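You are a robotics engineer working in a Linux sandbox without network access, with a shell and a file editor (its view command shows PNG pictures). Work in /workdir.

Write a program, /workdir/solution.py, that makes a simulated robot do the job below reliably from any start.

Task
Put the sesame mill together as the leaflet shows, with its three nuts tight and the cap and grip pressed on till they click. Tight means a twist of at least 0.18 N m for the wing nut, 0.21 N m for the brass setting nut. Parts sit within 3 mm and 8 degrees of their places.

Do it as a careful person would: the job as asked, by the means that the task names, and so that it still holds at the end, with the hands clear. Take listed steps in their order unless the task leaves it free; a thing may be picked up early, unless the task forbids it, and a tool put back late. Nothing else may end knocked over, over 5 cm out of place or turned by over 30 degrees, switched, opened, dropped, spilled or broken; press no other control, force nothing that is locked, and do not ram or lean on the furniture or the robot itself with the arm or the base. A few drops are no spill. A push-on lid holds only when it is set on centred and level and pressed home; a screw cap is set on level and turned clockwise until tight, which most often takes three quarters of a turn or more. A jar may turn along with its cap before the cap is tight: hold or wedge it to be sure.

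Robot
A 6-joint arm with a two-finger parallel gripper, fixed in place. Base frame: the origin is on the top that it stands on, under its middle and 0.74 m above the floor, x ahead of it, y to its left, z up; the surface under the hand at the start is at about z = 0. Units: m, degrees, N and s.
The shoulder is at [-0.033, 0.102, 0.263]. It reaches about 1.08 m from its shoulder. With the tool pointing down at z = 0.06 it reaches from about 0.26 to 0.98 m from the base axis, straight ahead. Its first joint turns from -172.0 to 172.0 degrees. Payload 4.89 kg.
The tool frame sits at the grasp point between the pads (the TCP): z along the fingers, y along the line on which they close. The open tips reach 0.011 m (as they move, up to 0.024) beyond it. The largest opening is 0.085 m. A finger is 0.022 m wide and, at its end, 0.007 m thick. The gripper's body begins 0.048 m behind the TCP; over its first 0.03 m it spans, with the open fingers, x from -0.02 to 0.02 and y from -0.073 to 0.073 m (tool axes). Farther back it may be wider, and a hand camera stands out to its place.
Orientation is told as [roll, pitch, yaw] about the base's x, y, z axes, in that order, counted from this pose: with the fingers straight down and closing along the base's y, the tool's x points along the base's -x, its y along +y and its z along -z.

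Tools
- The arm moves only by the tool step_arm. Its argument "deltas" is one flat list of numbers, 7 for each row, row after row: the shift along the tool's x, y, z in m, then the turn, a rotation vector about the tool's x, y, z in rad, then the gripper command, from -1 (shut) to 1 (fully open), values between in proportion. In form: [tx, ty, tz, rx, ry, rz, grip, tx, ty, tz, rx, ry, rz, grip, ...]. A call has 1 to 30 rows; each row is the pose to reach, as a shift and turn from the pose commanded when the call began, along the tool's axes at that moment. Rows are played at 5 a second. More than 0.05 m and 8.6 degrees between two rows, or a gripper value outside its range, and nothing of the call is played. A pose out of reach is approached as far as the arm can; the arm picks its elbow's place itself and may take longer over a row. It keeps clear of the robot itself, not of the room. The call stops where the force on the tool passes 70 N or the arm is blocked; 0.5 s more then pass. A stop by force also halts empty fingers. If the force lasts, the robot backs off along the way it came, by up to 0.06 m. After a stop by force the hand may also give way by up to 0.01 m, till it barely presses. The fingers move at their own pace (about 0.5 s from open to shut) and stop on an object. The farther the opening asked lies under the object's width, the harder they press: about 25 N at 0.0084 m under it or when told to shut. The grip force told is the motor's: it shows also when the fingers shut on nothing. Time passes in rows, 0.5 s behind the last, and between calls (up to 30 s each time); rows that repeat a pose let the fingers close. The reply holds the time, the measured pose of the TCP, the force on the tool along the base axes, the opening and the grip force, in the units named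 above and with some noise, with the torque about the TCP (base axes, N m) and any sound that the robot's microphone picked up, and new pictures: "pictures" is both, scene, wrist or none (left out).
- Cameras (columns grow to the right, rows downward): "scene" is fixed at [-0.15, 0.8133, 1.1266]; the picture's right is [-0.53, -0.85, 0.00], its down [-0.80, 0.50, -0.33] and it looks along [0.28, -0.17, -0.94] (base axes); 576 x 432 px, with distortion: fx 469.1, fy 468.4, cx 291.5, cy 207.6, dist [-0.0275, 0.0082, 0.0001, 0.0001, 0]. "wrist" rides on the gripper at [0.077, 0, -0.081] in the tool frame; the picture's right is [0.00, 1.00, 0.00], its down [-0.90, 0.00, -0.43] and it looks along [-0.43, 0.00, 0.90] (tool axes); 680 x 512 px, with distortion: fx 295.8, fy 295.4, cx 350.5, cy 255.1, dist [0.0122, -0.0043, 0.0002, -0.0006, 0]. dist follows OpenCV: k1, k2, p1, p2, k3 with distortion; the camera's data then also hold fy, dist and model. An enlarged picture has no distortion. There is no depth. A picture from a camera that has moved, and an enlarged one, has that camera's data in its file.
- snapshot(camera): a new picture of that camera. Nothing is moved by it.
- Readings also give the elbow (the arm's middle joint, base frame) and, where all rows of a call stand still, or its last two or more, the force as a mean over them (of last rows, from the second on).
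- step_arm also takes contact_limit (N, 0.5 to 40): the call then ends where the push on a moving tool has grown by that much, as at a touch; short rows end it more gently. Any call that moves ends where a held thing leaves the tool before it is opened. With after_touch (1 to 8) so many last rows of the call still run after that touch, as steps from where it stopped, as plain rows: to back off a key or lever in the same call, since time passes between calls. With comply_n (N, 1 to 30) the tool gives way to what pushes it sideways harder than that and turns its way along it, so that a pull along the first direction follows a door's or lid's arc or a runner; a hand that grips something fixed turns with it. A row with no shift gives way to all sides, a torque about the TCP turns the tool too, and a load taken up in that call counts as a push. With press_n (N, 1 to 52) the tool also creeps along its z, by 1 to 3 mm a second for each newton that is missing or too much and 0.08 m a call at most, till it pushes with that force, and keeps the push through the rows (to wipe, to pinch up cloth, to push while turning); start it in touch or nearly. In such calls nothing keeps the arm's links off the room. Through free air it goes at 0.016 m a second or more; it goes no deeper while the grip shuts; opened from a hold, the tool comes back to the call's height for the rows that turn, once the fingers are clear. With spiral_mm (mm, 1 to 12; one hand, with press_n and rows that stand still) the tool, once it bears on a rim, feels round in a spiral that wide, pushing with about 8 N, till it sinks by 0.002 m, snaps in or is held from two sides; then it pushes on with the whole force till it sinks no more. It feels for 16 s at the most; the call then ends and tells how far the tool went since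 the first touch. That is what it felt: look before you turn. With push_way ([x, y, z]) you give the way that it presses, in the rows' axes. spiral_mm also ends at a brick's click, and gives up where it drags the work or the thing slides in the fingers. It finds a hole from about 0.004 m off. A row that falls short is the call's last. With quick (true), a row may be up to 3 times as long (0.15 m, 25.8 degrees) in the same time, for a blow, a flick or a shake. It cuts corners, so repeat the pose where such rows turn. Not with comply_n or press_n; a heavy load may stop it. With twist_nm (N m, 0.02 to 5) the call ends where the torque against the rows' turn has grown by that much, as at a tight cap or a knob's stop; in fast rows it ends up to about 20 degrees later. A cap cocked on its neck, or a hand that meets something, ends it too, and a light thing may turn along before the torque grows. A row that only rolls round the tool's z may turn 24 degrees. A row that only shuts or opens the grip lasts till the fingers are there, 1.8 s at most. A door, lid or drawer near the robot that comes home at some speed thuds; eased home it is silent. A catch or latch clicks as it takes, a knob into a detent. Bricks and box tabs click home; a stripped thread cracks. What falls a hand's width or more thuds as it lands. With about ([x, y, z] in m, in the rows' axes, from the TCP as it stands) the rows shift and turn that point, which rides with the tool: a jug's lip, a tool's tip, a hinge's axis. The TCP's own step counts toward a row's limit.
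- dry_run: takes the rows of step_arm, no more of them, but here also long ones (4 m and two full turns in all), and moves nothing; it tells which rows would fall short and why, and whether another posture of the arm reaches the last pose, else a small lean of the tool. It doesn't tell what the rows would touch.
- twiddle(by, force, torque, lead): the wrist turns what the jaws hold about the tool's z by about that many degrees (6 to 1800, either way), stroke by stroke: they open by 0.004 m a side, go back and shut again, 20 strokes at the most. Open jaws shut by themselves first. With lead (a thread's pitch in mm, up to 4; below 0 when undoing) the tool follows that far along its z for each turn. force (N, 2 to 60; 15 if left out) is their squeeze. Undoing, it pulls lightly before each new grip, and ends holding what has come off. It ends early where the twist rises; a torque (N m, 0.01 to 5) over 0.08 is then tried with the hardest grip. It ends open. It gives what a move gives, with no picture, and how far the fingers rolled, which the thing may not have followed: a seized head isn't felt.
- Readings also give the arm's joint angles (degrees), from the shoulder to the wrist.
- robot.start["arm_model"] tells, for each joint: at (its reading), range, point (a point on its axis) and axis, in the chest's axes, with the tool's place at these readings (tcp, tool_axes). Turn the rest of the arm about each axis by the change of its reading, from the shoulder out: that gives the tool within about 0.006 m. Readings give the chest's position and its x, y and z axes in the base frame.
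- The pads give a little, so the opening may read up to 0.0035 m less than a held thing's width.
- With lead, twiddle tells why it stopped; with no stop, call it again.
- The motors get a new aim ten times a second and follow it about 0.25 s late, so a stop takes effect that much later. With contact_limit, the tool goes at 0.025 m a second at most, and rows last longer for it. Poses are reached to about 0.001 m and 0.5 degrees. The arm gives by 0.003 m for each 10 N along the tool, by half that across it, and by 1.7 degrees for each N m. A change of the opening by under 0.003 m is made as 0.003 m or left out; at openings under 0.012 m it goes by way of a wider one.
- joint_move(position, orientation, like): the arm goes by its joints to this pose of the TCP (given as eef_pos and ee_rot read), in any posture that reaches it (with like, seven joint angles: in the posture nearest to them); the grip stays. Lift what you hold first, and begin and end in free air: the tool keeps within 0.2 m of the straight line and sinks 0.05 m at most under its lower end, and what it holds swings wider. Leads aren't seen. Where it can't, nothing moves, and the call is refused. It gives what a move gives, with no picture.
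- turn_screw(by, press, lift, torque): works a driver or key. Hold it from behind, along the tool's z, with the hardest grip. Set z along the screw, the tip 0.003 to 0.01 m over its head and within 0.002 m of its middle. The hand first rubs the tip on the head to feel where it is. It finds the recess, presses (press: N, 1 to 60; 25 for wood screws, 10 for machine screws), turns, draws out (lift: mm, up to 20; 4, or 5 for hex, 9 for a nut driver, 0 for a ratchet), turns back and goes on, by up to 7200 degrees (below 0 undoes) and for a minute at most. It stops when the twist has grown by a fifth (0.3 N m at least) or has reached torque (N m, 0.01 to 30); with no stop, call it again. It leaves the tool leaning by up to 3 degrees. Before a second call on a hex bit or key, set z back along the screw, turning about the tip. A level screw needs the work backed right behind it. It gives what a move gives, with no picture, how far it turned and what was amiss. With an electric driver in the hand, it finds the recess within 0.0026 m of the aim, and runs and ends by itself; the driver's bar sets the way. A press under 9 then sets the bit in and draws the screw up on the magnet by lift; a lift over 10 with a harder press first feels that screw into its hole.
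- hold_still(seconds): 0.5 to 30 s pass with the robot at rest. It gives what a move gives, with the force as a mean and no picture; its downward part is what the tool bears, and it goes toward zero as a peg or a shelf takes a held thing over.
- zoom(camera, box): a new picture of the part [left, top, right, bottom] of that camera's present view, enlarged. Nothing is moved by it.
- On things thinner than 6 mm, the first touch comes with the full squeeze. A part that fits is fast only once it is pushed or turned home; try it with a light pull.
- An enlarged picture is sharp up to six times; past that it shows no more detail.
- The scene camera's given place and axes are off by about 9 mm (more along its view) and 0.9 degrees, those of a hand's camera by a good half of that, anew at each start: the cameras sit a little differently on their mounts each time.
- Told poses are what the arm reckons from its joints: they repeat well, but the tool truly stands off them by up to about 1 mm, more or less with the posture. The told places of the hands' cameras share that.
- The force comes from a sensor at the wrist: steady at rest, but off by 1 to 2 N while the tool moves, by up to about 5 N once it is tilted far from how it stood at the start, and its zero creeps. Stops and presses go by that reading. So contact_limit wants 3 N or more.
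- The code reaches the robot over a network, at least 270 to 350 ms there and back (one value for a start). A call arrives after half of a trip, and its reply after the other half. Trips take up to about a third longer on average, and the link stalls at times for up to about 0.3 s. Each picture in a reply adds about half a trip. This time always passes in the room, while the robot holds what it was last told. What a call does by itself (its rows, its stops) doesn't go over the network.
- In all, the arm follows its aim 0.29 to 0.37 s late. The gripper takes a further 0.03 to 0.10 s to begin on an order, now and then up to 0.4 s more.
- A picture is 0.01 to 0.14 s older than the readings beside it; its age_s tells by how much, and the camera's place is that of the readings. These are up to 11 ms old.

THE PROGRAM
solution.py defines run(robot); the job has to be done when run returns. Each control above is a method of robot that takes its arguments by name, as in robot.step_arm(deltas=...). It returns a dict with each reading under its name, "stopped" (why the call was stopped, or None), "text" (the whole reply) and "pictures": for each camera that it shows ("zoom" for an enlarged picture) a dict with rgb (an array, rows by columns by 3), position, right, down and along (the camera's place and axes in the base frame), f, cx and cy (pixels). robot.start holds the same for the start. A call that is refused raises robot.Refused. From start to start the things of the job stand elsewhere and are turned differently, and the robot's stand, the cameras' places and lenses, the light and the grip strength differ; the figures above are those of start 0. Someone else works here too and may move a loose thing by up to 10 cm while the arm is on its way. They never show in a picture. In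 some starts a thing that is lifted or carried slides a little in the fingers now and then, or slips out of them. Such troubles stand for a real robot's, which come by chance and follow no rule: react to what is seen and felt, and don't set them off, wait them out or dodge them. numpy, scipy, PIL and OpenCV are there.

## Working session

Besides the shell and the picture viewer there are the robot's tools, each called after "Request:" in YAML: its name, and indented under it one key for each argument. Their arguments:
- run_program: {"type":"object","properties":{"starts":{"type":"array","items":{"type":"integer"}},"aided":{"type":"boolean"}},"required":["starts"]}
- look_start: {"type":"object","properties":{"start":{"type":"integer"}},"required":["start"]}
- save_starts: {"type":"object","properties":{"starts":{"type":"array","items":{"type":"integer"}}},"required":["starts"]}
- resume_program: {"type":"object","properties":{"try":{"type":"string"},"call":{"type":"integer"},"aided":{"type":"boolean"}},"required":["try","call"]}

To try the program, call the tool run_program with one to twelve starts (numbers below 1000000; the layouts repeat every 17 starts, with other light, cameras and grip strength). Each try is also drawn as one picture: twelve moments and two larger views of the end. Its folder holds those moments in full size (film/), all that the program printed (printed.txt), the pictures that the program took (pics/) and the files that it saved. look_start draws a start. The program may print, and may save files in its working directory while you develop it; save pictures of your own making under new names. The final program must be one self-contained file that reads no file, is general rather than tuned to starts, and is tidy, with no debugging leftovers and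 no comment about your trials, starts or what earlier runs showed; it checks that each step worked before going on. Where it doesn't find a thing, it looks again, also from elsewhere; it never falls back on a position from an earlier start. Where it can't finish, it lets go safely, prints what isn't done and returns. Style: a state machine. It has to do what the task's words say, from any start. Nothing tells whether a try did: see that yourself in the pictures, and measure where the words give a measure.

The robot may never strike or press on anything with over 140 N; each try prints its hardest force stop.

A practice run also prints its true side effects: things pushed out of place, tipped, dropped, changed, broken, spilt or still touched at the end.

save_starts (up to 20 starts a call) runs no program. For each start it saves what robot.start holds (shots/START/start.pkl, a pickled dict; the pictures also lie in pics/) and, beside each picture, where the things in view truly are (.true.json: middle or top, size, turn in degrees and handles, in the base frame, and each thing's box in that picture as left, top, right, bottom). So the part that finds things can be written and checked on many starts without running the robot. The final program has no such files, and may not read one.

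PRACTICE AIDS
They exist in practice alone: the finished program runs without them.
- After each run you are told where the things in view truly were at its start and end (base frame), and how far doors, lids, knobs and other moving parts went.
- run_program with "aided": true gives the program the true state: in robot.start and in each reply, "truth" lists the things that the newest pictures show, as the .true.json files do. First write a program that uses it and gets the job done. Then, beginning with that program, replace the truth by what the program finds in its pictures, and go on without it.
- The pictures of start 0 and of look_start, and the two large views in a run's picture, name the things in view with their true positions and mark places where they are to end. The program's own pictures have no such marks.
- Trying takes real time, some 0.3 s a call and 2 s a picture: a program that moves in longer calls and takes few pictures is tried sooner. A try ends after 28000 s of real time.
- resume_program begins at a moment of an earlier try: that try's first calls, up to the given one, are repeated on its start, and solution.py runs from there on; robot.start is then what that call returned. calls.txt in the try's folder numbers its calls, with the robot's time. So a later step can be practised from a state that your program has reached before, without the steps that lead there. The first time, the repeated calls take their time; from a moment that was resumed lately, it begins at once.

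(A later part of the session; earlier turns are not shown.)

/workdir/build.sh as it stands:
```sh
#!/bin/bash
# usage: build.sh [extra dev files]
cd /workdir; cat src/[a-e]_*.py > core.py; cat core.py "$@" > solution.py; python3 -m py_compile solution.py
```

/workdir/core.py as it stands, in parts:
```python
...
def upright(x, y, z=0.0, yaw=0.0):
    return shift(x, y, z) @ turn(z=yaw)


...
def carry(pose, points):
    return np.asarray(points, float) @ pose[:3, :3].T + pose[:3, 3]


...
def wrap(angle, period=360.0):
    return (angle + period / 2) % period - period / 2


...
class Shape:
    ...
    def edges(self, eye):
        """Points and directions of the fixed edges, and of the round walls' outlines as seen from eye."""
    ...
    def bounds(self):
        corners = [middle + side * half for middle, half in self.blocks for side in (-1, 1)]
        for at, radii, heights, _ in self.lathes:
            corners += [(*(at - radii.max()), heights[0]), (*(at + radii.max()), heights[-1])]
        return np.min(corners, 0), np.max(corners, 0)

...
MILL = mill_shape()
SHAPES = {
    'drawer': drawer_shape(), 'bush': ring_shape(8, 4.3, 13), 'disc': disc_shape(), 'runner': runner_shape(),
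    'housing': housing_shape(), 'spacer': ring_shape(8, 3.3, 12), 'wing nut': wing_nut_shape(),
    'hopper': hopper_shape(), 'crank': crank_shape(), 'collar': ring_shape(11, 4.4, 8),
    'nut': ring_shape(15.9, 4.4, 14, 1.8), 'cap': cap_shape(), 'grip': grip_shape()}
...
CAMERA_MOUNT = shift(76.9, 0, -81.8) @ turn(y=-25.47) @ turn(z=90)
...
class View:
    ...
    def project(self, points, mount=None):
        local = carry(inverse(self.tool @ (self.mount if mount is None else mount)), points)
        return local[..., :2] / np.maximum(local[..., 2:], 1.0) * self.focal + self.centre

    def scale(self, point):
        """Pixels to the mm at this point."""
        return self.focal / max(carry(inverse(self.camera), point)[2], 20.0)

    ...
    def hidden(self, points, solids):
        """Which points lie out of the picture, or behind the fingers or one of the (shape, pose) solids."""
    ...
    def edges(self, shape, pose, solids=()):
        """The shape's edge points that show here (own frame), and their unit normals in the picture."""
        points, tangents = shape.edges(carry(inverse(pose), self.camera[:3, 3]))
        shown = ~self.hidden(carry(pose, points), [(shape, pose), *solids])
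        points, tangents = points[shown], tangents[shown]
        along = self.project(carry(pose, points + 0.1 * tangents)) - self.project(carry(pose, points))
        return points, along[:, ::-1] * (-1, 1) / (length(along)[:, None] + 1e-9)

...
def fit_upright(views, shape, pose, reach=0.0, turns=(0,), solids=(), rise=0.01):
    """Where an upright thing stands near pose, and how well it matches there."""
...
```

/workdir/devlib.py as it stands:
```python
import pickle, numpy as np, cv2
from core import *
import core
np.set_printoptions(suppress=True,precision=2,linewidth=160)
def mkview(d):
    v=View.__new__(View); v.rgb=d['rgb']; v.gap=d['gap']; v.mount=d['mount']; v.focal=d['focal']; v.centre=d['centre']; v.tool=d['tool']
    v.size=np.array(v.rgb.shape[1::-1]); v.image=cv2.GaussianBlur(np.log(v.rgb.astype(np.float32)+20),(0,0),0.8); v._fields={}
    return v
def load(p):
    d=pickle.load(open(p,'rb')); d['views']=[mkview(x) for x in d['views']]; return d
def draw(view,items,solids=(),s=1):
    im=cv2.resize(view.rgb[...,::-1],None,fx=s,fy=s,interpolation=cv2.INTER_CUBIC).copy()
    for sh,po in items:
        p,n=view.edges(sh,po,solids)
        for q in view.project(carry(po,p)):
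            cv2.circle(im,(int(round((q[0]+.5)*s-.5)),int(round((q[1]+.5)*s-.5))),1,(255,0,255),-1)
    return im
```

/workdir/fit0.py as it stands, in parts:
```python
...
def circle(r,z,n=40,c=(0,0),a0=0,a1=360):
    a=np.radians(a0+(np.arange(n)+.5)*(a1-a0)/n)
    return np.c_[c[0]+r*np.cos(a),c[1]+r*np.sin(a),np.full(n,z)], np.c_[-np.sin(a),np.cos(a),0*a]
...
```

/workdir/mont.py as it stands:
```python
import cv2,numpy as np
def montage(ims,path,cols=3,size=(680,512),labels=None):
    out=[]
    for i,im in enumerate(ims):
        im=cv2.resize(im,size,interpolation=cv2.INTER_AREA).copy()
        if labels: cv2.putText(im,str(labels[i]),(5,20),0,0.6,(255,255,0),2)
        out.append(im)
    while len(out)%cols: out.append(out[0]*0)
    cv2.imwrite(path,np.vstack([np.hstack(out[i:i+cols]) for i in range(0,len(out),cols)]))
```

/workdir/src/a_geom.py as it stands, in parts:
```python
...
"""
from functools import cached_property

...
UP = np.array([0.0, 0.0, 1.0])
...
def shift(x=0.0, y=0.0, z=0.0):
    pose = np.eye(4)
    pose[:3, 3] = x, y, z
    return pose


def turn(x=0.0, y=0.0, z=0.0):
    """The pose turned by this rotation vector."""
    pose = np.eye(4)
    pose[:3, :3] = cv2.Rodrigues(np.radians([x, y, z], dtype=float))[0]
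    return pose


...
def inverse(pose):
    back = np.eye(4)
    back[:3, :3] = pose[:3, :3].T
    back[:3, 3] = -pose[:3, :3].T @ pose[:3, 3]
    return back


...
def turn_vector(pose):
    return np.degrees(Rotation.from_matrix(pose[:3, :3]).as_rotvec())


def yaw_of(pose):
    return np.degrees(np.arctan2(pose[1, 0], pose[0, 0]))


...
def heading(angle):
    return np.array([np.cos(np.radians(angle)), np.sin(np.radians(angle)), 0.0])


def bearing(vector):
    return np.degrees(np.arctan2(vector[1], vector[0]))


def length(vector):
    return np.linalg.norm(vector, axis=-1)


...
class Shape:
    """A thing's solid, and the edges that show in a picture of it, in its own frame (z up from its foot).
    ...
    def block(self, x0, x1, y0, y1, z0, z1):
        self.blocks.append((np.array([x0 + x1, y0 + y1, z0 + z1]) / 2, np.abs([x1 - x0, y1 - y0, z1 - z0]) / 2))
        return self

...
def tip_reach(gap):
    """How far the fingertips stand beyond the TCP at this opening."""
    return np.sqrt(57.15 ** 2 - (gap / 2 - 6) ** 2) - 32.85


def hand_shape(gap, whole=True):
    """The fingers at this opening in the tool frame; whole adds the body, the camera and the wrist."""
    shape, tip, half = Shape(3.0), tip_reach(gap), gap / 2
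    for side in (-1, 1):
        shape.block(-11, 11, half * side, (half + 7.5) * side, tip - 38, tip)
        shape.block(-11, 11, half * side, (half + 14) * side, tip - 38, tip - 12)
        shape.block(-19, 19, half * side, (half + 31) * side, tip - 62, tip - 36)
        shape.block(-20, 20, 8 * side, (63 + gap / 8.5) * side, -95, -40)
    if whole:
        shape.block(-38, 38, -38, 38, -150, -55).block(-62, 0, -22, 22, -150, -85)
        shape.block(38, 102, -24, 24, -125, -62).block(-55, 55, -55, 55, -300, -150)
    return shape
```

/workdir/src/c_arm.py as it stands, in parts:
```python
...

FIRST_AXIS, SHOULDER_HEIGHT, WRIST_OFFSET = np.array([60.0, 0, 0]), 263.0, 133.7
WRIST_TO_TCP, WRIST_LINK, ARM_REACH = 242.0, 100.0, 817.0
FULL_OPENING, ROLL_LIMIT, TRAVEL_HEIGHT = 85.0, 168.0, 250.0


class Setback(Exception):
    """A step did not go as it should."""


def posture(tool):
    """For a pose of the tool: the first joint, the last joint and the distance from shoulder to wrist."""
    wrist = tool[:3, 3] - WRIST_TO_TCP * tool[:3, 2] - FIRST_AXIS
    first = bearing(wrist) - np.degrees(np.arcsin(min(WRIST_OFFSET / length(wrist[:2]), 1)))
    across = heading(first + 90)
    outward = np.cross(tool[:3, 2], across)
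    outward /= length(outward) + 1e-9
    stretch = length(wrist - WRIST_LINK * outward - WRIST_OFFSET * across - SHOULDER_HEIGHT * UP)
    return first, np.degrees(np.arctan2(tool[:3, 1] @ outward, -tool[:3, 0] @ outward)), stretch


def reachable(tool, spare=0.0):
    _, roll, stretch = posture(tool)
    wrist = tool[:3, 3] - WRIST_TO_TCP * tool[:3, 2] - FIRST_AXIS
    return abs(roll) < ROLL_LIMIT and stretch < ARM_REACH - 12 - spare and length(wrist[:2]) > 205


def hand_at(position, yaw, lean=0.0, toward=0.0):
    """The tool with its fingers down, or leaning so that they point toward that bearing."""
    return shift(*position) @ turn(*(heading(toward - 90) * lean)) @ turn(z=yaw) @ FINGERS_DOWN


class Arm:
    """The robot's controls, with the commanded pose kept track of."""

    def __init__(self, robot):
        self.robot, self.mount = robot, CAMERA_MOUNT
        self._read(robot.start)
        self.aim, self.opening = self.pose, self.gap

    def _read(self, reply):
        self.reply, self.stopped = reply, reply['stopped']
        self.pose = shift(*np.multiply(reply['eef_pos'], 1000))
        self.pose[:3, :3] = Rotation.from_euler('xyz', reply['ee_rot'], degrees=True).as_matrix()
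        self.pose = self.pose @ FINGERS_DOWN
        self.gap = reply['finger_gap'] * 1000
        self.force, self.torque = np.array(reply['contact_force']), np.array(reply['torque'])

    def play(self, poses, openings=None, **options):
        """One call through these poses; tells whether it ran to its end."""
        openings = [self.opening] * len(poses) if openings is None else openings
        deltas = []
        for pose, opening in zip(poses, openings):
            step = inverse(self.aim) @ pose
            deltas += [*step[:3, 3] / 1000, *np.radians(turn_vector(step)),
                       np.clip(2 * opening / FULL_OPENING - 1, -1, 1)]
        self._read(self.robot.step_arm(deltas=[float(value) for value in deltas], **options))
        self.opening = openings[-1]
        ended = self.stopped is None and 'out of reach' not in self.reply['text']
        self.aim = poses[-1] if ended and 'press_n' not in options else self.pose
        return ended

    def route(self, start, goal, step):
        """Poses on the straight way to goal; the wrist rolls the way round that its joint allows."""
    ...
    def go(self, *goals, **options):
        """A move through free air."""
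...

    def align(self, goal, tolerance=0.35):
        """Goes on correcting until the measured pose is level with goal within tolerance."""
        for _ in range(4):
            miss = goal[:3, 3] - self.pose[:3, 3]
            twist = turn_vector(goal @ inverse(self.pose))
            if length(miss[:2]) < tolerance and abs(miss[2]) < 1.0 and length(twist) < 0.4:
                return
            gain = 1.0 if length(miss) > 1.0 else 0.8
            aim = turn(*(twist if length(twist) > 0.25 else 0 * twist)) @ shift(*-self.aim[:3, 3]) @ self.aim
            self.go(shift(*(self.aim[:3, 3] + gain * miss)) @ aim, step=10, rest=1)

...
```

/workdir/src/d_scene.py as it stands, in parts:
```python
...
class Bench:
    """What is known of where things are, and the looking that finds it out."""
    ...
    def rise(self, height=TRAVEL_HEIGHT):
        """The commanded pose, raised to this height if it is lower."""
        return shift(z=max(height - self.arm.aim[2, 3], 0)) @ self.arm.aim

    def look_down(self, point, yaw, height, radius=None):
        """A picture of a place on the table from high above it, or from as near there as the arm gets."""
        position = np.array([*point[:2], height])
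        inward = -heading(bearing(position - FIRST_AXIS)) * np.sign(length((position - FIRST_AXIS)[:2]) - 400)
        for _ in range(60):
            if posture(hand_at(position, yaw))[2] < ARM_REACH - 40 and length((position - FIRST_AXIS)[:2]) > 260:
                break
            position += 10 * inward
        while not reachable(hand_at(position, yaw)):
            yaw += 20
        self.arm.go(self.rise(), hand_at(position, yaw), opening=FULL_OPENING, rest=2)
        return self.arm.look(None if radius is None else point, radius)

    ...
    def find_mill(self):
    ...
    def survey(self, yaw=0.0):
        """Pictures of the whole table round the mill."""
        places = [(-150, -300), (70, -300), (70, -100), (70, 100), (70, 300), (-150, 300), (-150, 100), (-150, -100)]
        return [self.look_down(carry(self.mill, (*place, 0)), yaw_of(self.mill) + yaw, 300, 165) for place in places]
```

```bash
cd /workdir; python3 - <<'E'
s=open('src/a_geom.py').read()
a=s.index("def hand_shape")
s=s[:a]+'''@lru_cache(maxsize=64)
def hand_shape(gap, whole=True):
    """The fingers at this opening in the tool frame; whole adds the body, the camera and the wrist."""
    shape, tip, half = Shape(3.0), tip_reach(gap), gap / 2
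    for side in (-1, 1):
        shape.block(-11, 11, half * side, (half + 7.5) * side, tip - 38, tip)
        shape.block(-11, 11, half * side, (half + 14) * side, tip - 38, tip - 12)
        shape.block(-19, 19, half * side, (half + 31) * side, tip - 62, tip - 36)
        shape.block(-19, 19, 8 * side, (48 + gap / 3.4) * side, -52, -38)
        shape.block(-20, 20, 0, (62.5 + gap / 8.1) * side, -100, -48)
    if whole:
        shape.block(-38, 38, -38, 38, -150, -78).block(-62, 60, -22, 22, -150, -100)
        shape.block(55, 100, -24, 24, -125, -80).block(-55, 55, -55, 55, -300, -150)
    return shape
'''
s=s.replace("from functools import cached_property","from functools import cached_property, lru_cache")
open('src/a_geom.py','w').write(s)

s=open('src/c_arm.py').read()
a=s.index("FIRST_AXIS, SHOULDER"); b=s.index("def hand_at")
s=s[:a]+'''FIRST_AXIS, SHOULDER_HEIGHT, WRIST_OFFSET = np.array([60.0, 0, 0]), 263.0, 133.7
UPPER_ARM, FOREARM, WRIST_LINK, WRIST_TO_TCP = 425.0, 392.0, 100.0, 242.0
FULL_OPENING, ROLL_LIMIT, TRAVEL_HEIGHT = 85.0, 168.0, 250.0


class Setback(Exception):
    """A step did not go as it should."""


def posture(tool):
    """For a pose of the tool: the first joint, the last joint, and the way from the shoulder to the wrist."""
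    wrist = tool[:3, 3] - WRIST_TO_TCP * tool[:3, 2] - FIRST_AXIS
    first = bearing(wrist) - np.degrees(np.arcsin(min(WRIST_OFFSET / length(wrist[:2]), 1)))
    across = heading(first + 90)
    outward = np.cross(tool[:3, 2], across)
    outward /= length(outward) + 1e-9
    roll = np.degrees(np.arctan2(tool[:3, 1] @ outward, -tool[:3, 0] @ outward))
    return first, roll, wrist - WRIST_LINK * outward - WRIST_OFFSET * across - SHOULDER_HEIGHT * UP


def reach_error(tool):
    """0 where the arm has room for this pose; 1 where it is too far out, -1 where it is too near the robot."""
    first, _, way = posture(tool)
    stretch = length(way)
    if stretch > UPPER_ARM + FOREARM - 12:
        return 1
    if way @ heading(first) < 0 or stretch < 163:
        return -1
    raised = np.arcsin(way[2] / stretch) + np.arccos((UPPER_ARM ** 2 + stretch ** 2 - FOREARM ** 2)
                                                     / (2 * UPPER_ARM * stretch))
    return -1 if np.degrees(raised) > 103 else 0


def reachable(tool):
    return reach_error(tool) == 0 and abs(posture(tool)[1]) < ROLL_LIMIT


def within_reach(tool):
    """The pose, moved toward or away from the robot until the arm has room to spare."""
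    outward = heading(bearing(tool[:3, 3] - FIRST_AXIS))
    for _ in range(60):
        error = reach_error(shift(*(10 * outward)) @ tool) + reach_error(shift(*(-10 * outward)) @ tool)
        if not error:
            break
        tool = shift(*(-5 * np.sign(error) * outward)) @ tool
    return tool


'''+s[b:]
s=s.replace('''        ended = self.stopped is None and 'out of reach' not in self.reply['text']
        self.aim = poses[-1] if ended and 'press_n' not in options else self.pose
        return ended
''','''        fell_short = 'out of reach' in self.reply['text']
        if fell_short or 'press_n' in options:
            self.aim = self.pose
        else:
            self.aim = poses[-1] if self.stopped is None else self._nearest([self.aim, *poses])
        return self.stopped is None and not fell_short

    def _nearest(self, poses):
        """The place on the way through these poses that the tool has got to."""
        way = [start @ shift(*(part * step[:3, 3])) @ turn(*(part * turn_vector(step)))
               for start, step in ((start, inverse(start) @ end) for start, end in zip(poses, poses[1:]))
               for part in np.linspace(0, 1, 25)]
        return min(way, key=lambda pose: np.sum(((pose - self.pose) * (57, 57, 57, 1)) ** 2))
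''')
s=s.replace('''    def align(self''','''    def can_go(self, *goals):
        """Asks the robot whether it can follow the straight lines through these goals."""
        poses, start = [], self.aim
        for goal in goals:
            way = self.route(start, goal, 45.0)
            poses, start = poses + way[:0:-8][::-1] + way[:len(way) == 1], goal
        return 'fall short' not in self.robot.dry_run(deltas=self._deltas(poses, [self.opening] * len(poses)))['text']

    def align(self''')
s=s.replace('''    def play(self, poses, openings=None, **options):
        """One call through these poses; tells whether it ran to its end."""
        openings = [self.opening] * len(poses) if openings is None else openings
        deltas = []
        for pose, opening in zip(poses, openings):
            step = inverse(self.aim) @ pose
            deltas += [*step[:3, 3] / 1000, *np.radians(turn_vector(step)),
                       np.clip(2 * opening / FULL_OPENING - 1, -1, 1)]
        self._read(self.robot.step_arm(deltas=[float(value) for value in deltas], **options))
''','''    def _deltas(self, poses, openings):
        deltas = []
        for pose, opening in zip(poses, openings):
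            step = inverse(self.aim) @ pose
            deltas += [*step[:3, 3] / 1000, *np.radians(turn_vector(step)),
                       np.clip(2 * opening / FULL_OPENING - 1, -1, 1)]
        return [float(value) for value in deltas]

    def play(self, poses, openings=None, **options):
        """One call through these poses; tells whether it ran to its end."""
        openings = [self.opening] * len(poses) if openings is None else openings
        self._read(self.robot.step_arm(deltas=self._deltas(poses, openings), **options))
''')
open('src/c_arm.py','w').write(s)

s=open('src/d_scene.py').read()
a=s.index("        position = np.array([*point[:2], height])"); b=s.index("        return self.arm.look(None if")
s=s[:a]+'''        stand = within_reach(hand_at((*point[:2], height), yaw))
        while abs(posture(stand)[1]) > ROLL_LIMIT - 10:
            stand = stand @ turn(z=20)
        self.arm.go(self.rise(), stand, opening=FULL_OPENING, rest=2)
'''+s[b:]
s=s.replace("        return shift(z=max(height - self.arm.aim[2, 3], 0)) @ self.arm.aim","        return within_reach(shift(z=max(height - self.arm.aim[2, 3], 0)) @ self.arm.aim)")
open('src/d_scene.py','w').write(s)
E
sed -i 's/\[a-e\]/[a-h]/' build.sh
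cat > dev_survey.py <<'E'

import pickle, time
def vdump(v): return dict(rgb=v.rgb,gap=v.gap,mount=v.mount,focal=v.focal,centre=v.centre,tool=v.tool)
def run(robot):
    np.set_printoptions(suppress=True,precision=2)
    arm=Arm(robot); b=Bench(arm); log=[]; truth={}
    look=arm.look
    def lk(*a,**k):
        v=look(*a,**k); log.append(v); return v
    arm.look=lk
    z=robot.zoom
    class Rb:
        def __getattr__(s,n): return getattr(robot,n)
        def zoom(s,**k):
            r=z(**k)
            for t in r.get('truth') or []: truth[(t['name'],tuple(t['centre']))]=t
            return r
    arm.robot=Rb(); n=0
    try:
        b.find_mill(); n=len(log); d=inverse(CAMERA_MOUNT)@arm.mount
        print('mill',b.mill[:3,3],round(yaw_of(b.mill),2),'mount',d[:3,3],turn_vector(d))
        b.survey()
    finally:
        pickle.dump(dict(views=[vdump(v) for v in log],n=n,mill=b.mill,mount=arm.mount,truth=list(truth.values())),open('survey.pkl','wb'))
E
./build.sh dev_survey.py
```

```text
(no output)
```

Request:
run_program:
  starts: [4,5,12]
  aided: true

```text
start 4: the program ran to its end; ended at 82 s after 35 calls; force stops 0; side effects: none; picture: runs/012_start4/film.png
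truly, at the start (base frame, m): meal drawer middle [0.322, 0.489, 0.017], turned -108.0 degrees; short brass bush middle [0.067, 0.678, 0.007], turned -90.0 degrees; lower grinding disc middle [0.101, 0.906, 0.006], turned -76.0 degrees; mill runner middle [0.138, 0.795, 0.033], turned -73.0 degrees; mill housing middle [0.219, 0.954, 0.022], turned -71.0 degrees; white spacer middle [0.079, 0.22, 0.006], turned -56.0 degrees; white spacer middle [0.394, 0.284, 0.006], turned -96.0 degrees; steel hopper middle [0.277, 0.722, 0.016], turned -88.0 degrees; mill crank middle [0.386, 0.37, 0.012], turned -93.0 degrees; blue collar middle [0.272, 0.319, 0.004], turned -128.0 degrees; wing nut middle [0.331, 0.397, 0.01], turned -118.0 degrees; wing nut middle [0.318, 0.335, 0.01], turned -89.0 degrees; crank grip middle [0.212, 0.425, 0.018], turned -98.0 degrees; brass setting nut middle [0.071, 0.58, 0.007], turned -77.0 degrees; axle cap middle [0.256, 0.384, 0.008], turned -77.0 degrees
truly, at the end (base frame, m): meal drawer middle [0.322, 0.489, 0.017], turned -108.0 degrees; short brass bush middle [0.067, 0.678, 0.007], turned -90.0 degrees; lower grinding disc middle [0.101, 0.906, 0.006], turned -76.0 degrees; mill runner middle [0.138, 0.795, 0.033], turned -73.0 degrees; mill housing middle [0.219, 0.954, 0.022], turned -71.0 degrees; white spacer middle [0.079, 0.22, 0.006], turned -56.0 degrees; steel hopper middle [0.277, 0.722, 0.016], turned -88.0 degrees; mill crank middle [0.386, 0.37, 0.012], turned -93.0 degrees; blue collar middle [0.272, 0.319, 0.004], turned -128.0 degrees; wing nut middle [0.331, 0.397, 0.01], turned -118.0 degrees; wing nut middle [0.318, 0.335, 0.01], turned -89.0 degrees; crank grip middle [0.212, 0.425, 0.018], turned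 -98.0 degrees; brass setting nut middle [0.071, 0.58, 0.007], turned -77.0 degrees; axle cap middle [0.256, 0.384, 0.008], turned -77.0 degrees
mill [250.46 600.16  -0.01] -0.06 mount [ 3.75 -0.62  1.05] [-0.   -0.51 -0.3 ]

start 5: the program ran to its end; ended at 81 s after 35 calls; force stops 0; side effects: none; picture: runs/012_start5/film.png
truly, at the start (base frame, m): meal drawer middle [0.344, 0.494, 0.017], turned -112.0 degrees; short brass bush middle [0.083, 0.743, 0.007], turned -121.0 degrees; lower grinding disc middle [0.155, 0.863, 0.006], turned -58.0 degrees; mill runner middle [0.07, 0.829, 0.033], turned -82.0 degrees; mill housing middle [0.28, 0.937, 0.022], turned -64.0 degrees; white spacer middle [0.216, 0.236, 0.006], turned -76.0 degrees; white spacer middle [0.411, 0.251, 0.006], turned -97.0 degrees; steel hopper middle [0.369, 0.681, 0.016], turned -75.0 degrees; mill crank middle [0.267, 0.355, 0.012], turned -92.0 degrees; blue collar middle [0.08, 0.355, 0.004], turned -61.0 degrees; wing nut middle [0.098, 0.425, 0.01], turned -79.0 degrees; wing nut middle [0.323, 0.401, 0.01], turned -87.0 degrees; crank grip middle [0.188, 0.505, 0.018], turned -67.0 degrees; brass setting nut middle [0.12, 0.491, 0.007], turned -113.0 degrees; axle cap middle [0.177, 0.374, 0.008], turned -93.0 degrees; mill leaflet middle [0.55, 0.578, 0.133], turned -91.0 degrees
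truly, at the end (base frame, m): meal drawer middle [0.344, 0.494, 0.017], turned -112.0 degrees; short brass bush middle [0.083, 0.743, 0.007], turned -121.0 degrees; lower grinding disc middle [0.155, 0.863, 0.006], turned -58.0 degrees; mill runner middle [0.07, 0.829, 0.033], turned -82.0 degrees; mill housing middle [0.28, 0.937, 0.022], turned -64.0 degrees; white spacer middle [0.216, 0.236, 0.006], turned -76.0 degrees; white spacer middle [0.411, 0.251, 0.006], turned -97.0 degrees; steel hopper middle [0.369, 0.681, 0.016], turned -75.0 degrees; mill crank middle [0.267, 0.355, 0.012], turned -92.0 degrees; blue collar middle [0.08, 0.355, 0.004], turned -61.0 degrees; wing nut middle [0.098, 0.425, 0.01], turned -79.0 degrees; wing nut middle [0.323, 0.401, 0.01], turned -87.0 degrees; crank grip middle [0.188, 0.505, 0.018], turned -67.0 degrees; brass setting nut middle [0.12, 0.491, 0.007], turned -113.0 degrees; axle cap middle [0.177, 0.374, 0.008], turned -93.0 degrees
mill [250.48 599.47   0.01] 0.02 mount [-3.34 -0.5   3.14] [-0.5  -0.5  -0.15]

start 12: the program ran to its end; ended at 85 s after 35 calls; force stops 0; side effects: none; picture: runs/012_start12/film.png
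truly, at the start (base frame, m): meal drawer middle [0.33, 0.43, 0.017], turned -103.0 degrees; short brass bush middle [0.139, 0.73, 0.007], turned -87.0 degrees; lower grinding disc middle [0.077, 0.929, 0.006], turned -81.0 degrees; mill runner middle [0.074, 0.731, 0.033], turned -71.0 degrees; mill housing middle [0.216, 0.911, 0.022], turned -109.0 degrees; white spacer middle [0.156, 0.214, 0.006], turned -52.0 degrees; white spacer middle [0.247, 0.21, 0.006], turned -56.0 degrees; steel hopper middle [0.238, 0.721, 0.016], turned -70.0 degrees; mill crank middle [0.348, 0.309, 0.012], turned -83.0 degrees; blue collar middle [0.088, 0.386, 0.004], turned -66.0 degrees; wing nut middle [0.196, 0.45, 0.01], turned -124.0 degrees; wing nut middle [0.104, 0.315, 0.01], turned -90.0 degrees; crank grip middle [0.232, 0.358, 0.018], turned -75.0 degrees; brass setting nut middle [0.109, 0.482, 0.007], turned -113.0 degrees; axle cap middle [0.024, 0.342, 0.008], turned -76.0 degrees
truly, at the end (base frame, m): meal drawer middle [0.33, 0.43, 0.017], turned -103.0 degrees; short brass bush middle [0.139, 0.73, 0.007], turned -87.0 degrees; lower grinding disc middle [0.077, 0.929, 0.006], turned -81.0 degrees; mill runner middle [0.074, 0.731, 0.033], turned -71.0 degrees; mill housing middle [0.216, 0.911, 0.022], turned -109.0 degrees; white spacer middle [0.156, 0.214, 0.006], turned -52.0 degrees; white spacer middle [0.247, 0.21, 0.006], turned -56.0 degrees; steel hopper middle [0.238, 0.721, 0.016], turned -70.0 degrees; mill crank middle [0.348, 0.309, 0.012], turned -83.0 degrees; blue collar middle [0.088, 0.386, 0.004], turned -66.0 degrees; wing nut middle [0.196, 0.45, 0.01], turned -124.0 degrees; wing nut middle [0.104, 0.315, 0.01], turned -90.0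 degrees; crank grip middle [0.232, 0.358, 0.018], turned -75.0 degrees; brass setting nut middle [0.109, 0.482, 0.007], turned -113.0 degrees; axle cap middle [0.024, 0.342, 0.008], turned -76.0 degrees
mill [249.97 599.46   0.01] 0.03 mount [-2.61 -0.7   2.44] [-0.11 -0.56  0.38]
```

```bash
cd /workdir; cat >> devlib.py <<'E'
KIND={'meal drawer':'drawer','short brass bush':'bush','lower grinding disc':'disc','mill runner':'runner','mill housing':'housing','white spacer':'spacer','wing nut':'wing nut','steel hopper':'hopper','mill crank':'crank','blue collar':'collar','brass setting nut':'nut','axle cap':'cap','crank grip':'grip'}
def true_pose(t):
    k=KIND[t['name']]; c=np.array(t['centre'])*1000; p=upright(c[0],c[1],0,t['yaw'])
    if k=='drawer': p=p@turn(z=90)@shift(x=12)
    if k=='crank': p=p@shift(x=-34.3)
    return k,p
def crop(view,c,r,items=(),solids=(),size=300):
    q=view.project(c); h=r*view.scale(c); s=size/(2*h)
    A=np.array([[s,0,size/2-s*q[0]],[0,s,size/2-s*q[1]]])
    im=cv2.warpAffine(view.rgb[...,::-1].copy(),A,(size,size),flags=cv2.INTER_CUBIC)
    for sh,po in items:
        p,n=view.edges(sh,po,solids)
        for u in view.project(carry(po,p)):
            u=A@(*u,1); cv2.circle(im,(int(round(u[0])),int(round(u[1]))),1,(255,0,255),-1)
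    return im
E
cat > t2.py <<'E'
from devlib import *
from mont import montage
import sys
d=load(sys.argv[1]); vs=d['views'][d['n']:]; M=d['mill']
montage([v.rgb[...,::-1] for v in vs],'tmp/a.png',4,(510,384))
ims=[];lab=[]
for t in d['truth']:
    if t['name'] not in KIND: continue
    k,p=true_pose(t); sh=SHAPES[k]; c=carry(p,np.mean(sh.bounds,0))
    use=[v for v in vs if not v.hidden(c[None]+UP*20,[(MILL,M)])[0]]
    if not use: print(k,'not seen'); continue
    f,share=fit_upright(use,sh,p,2,(-2,0,2) if sh.period else (0,),[(MILL,M)])
    print(k,len(use),(f-p)[:3,3],round(wrap(yaw_of(f)-yaw_of(p)),1),round(share,2))
    v=min(use,key=lambda v:length(v.project(c)-v.size/2))
    ims.append(crop(v,c,length(sh.bounds[1]-sh.bounds[0])*.55,[(sh,f)],size=400)); lab.append(k)
montage(ims,'tmp/b.png',5,(400,400),lab)
E
python3 t2.py runs/012_start4/survey.pkl
```

```text
drawer 2 [0.07 0.32 0.  ] 0.2 0.78
bush 2 [-0.39  0.2   0.  ] 0.0 0.92
disc 1 [ 0.25 -0.58 -0.  ] -0.6 0.78
runner 2 [0.56 0.31 0.  ] 1.1 0.77
housing 2 [0.68 0.48 0.  ] -0.1 0.82
spacer 1 [ 0.17 -0.01  0.  ] -0.0 0.64
spacer 2 [-0.36  0.09 -0.  ] -0.0 0.79
hopper 2 [-0.04  0.56 -0.  ] 0.0 0.9
crank 2 [-0.2   0.74  0.  ] 0.3 0.79
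collar 4 [-0.49  0.53  0.  ] 0.0 0.84
wing nut 2 [ 0.37 -0.01 -0.  ] -0.4 0.79
wing nut 2 [-0.51  0.22 -0.  ] 0.2 0.81
grip 4 [-0.14 -0.05  0.01] 0.0 0.82
nut 2 [-0.38  0.55  0.  ] -0.0 0.81
cap 4 [0.03 0.58 0.01] -0.0 0.85
```

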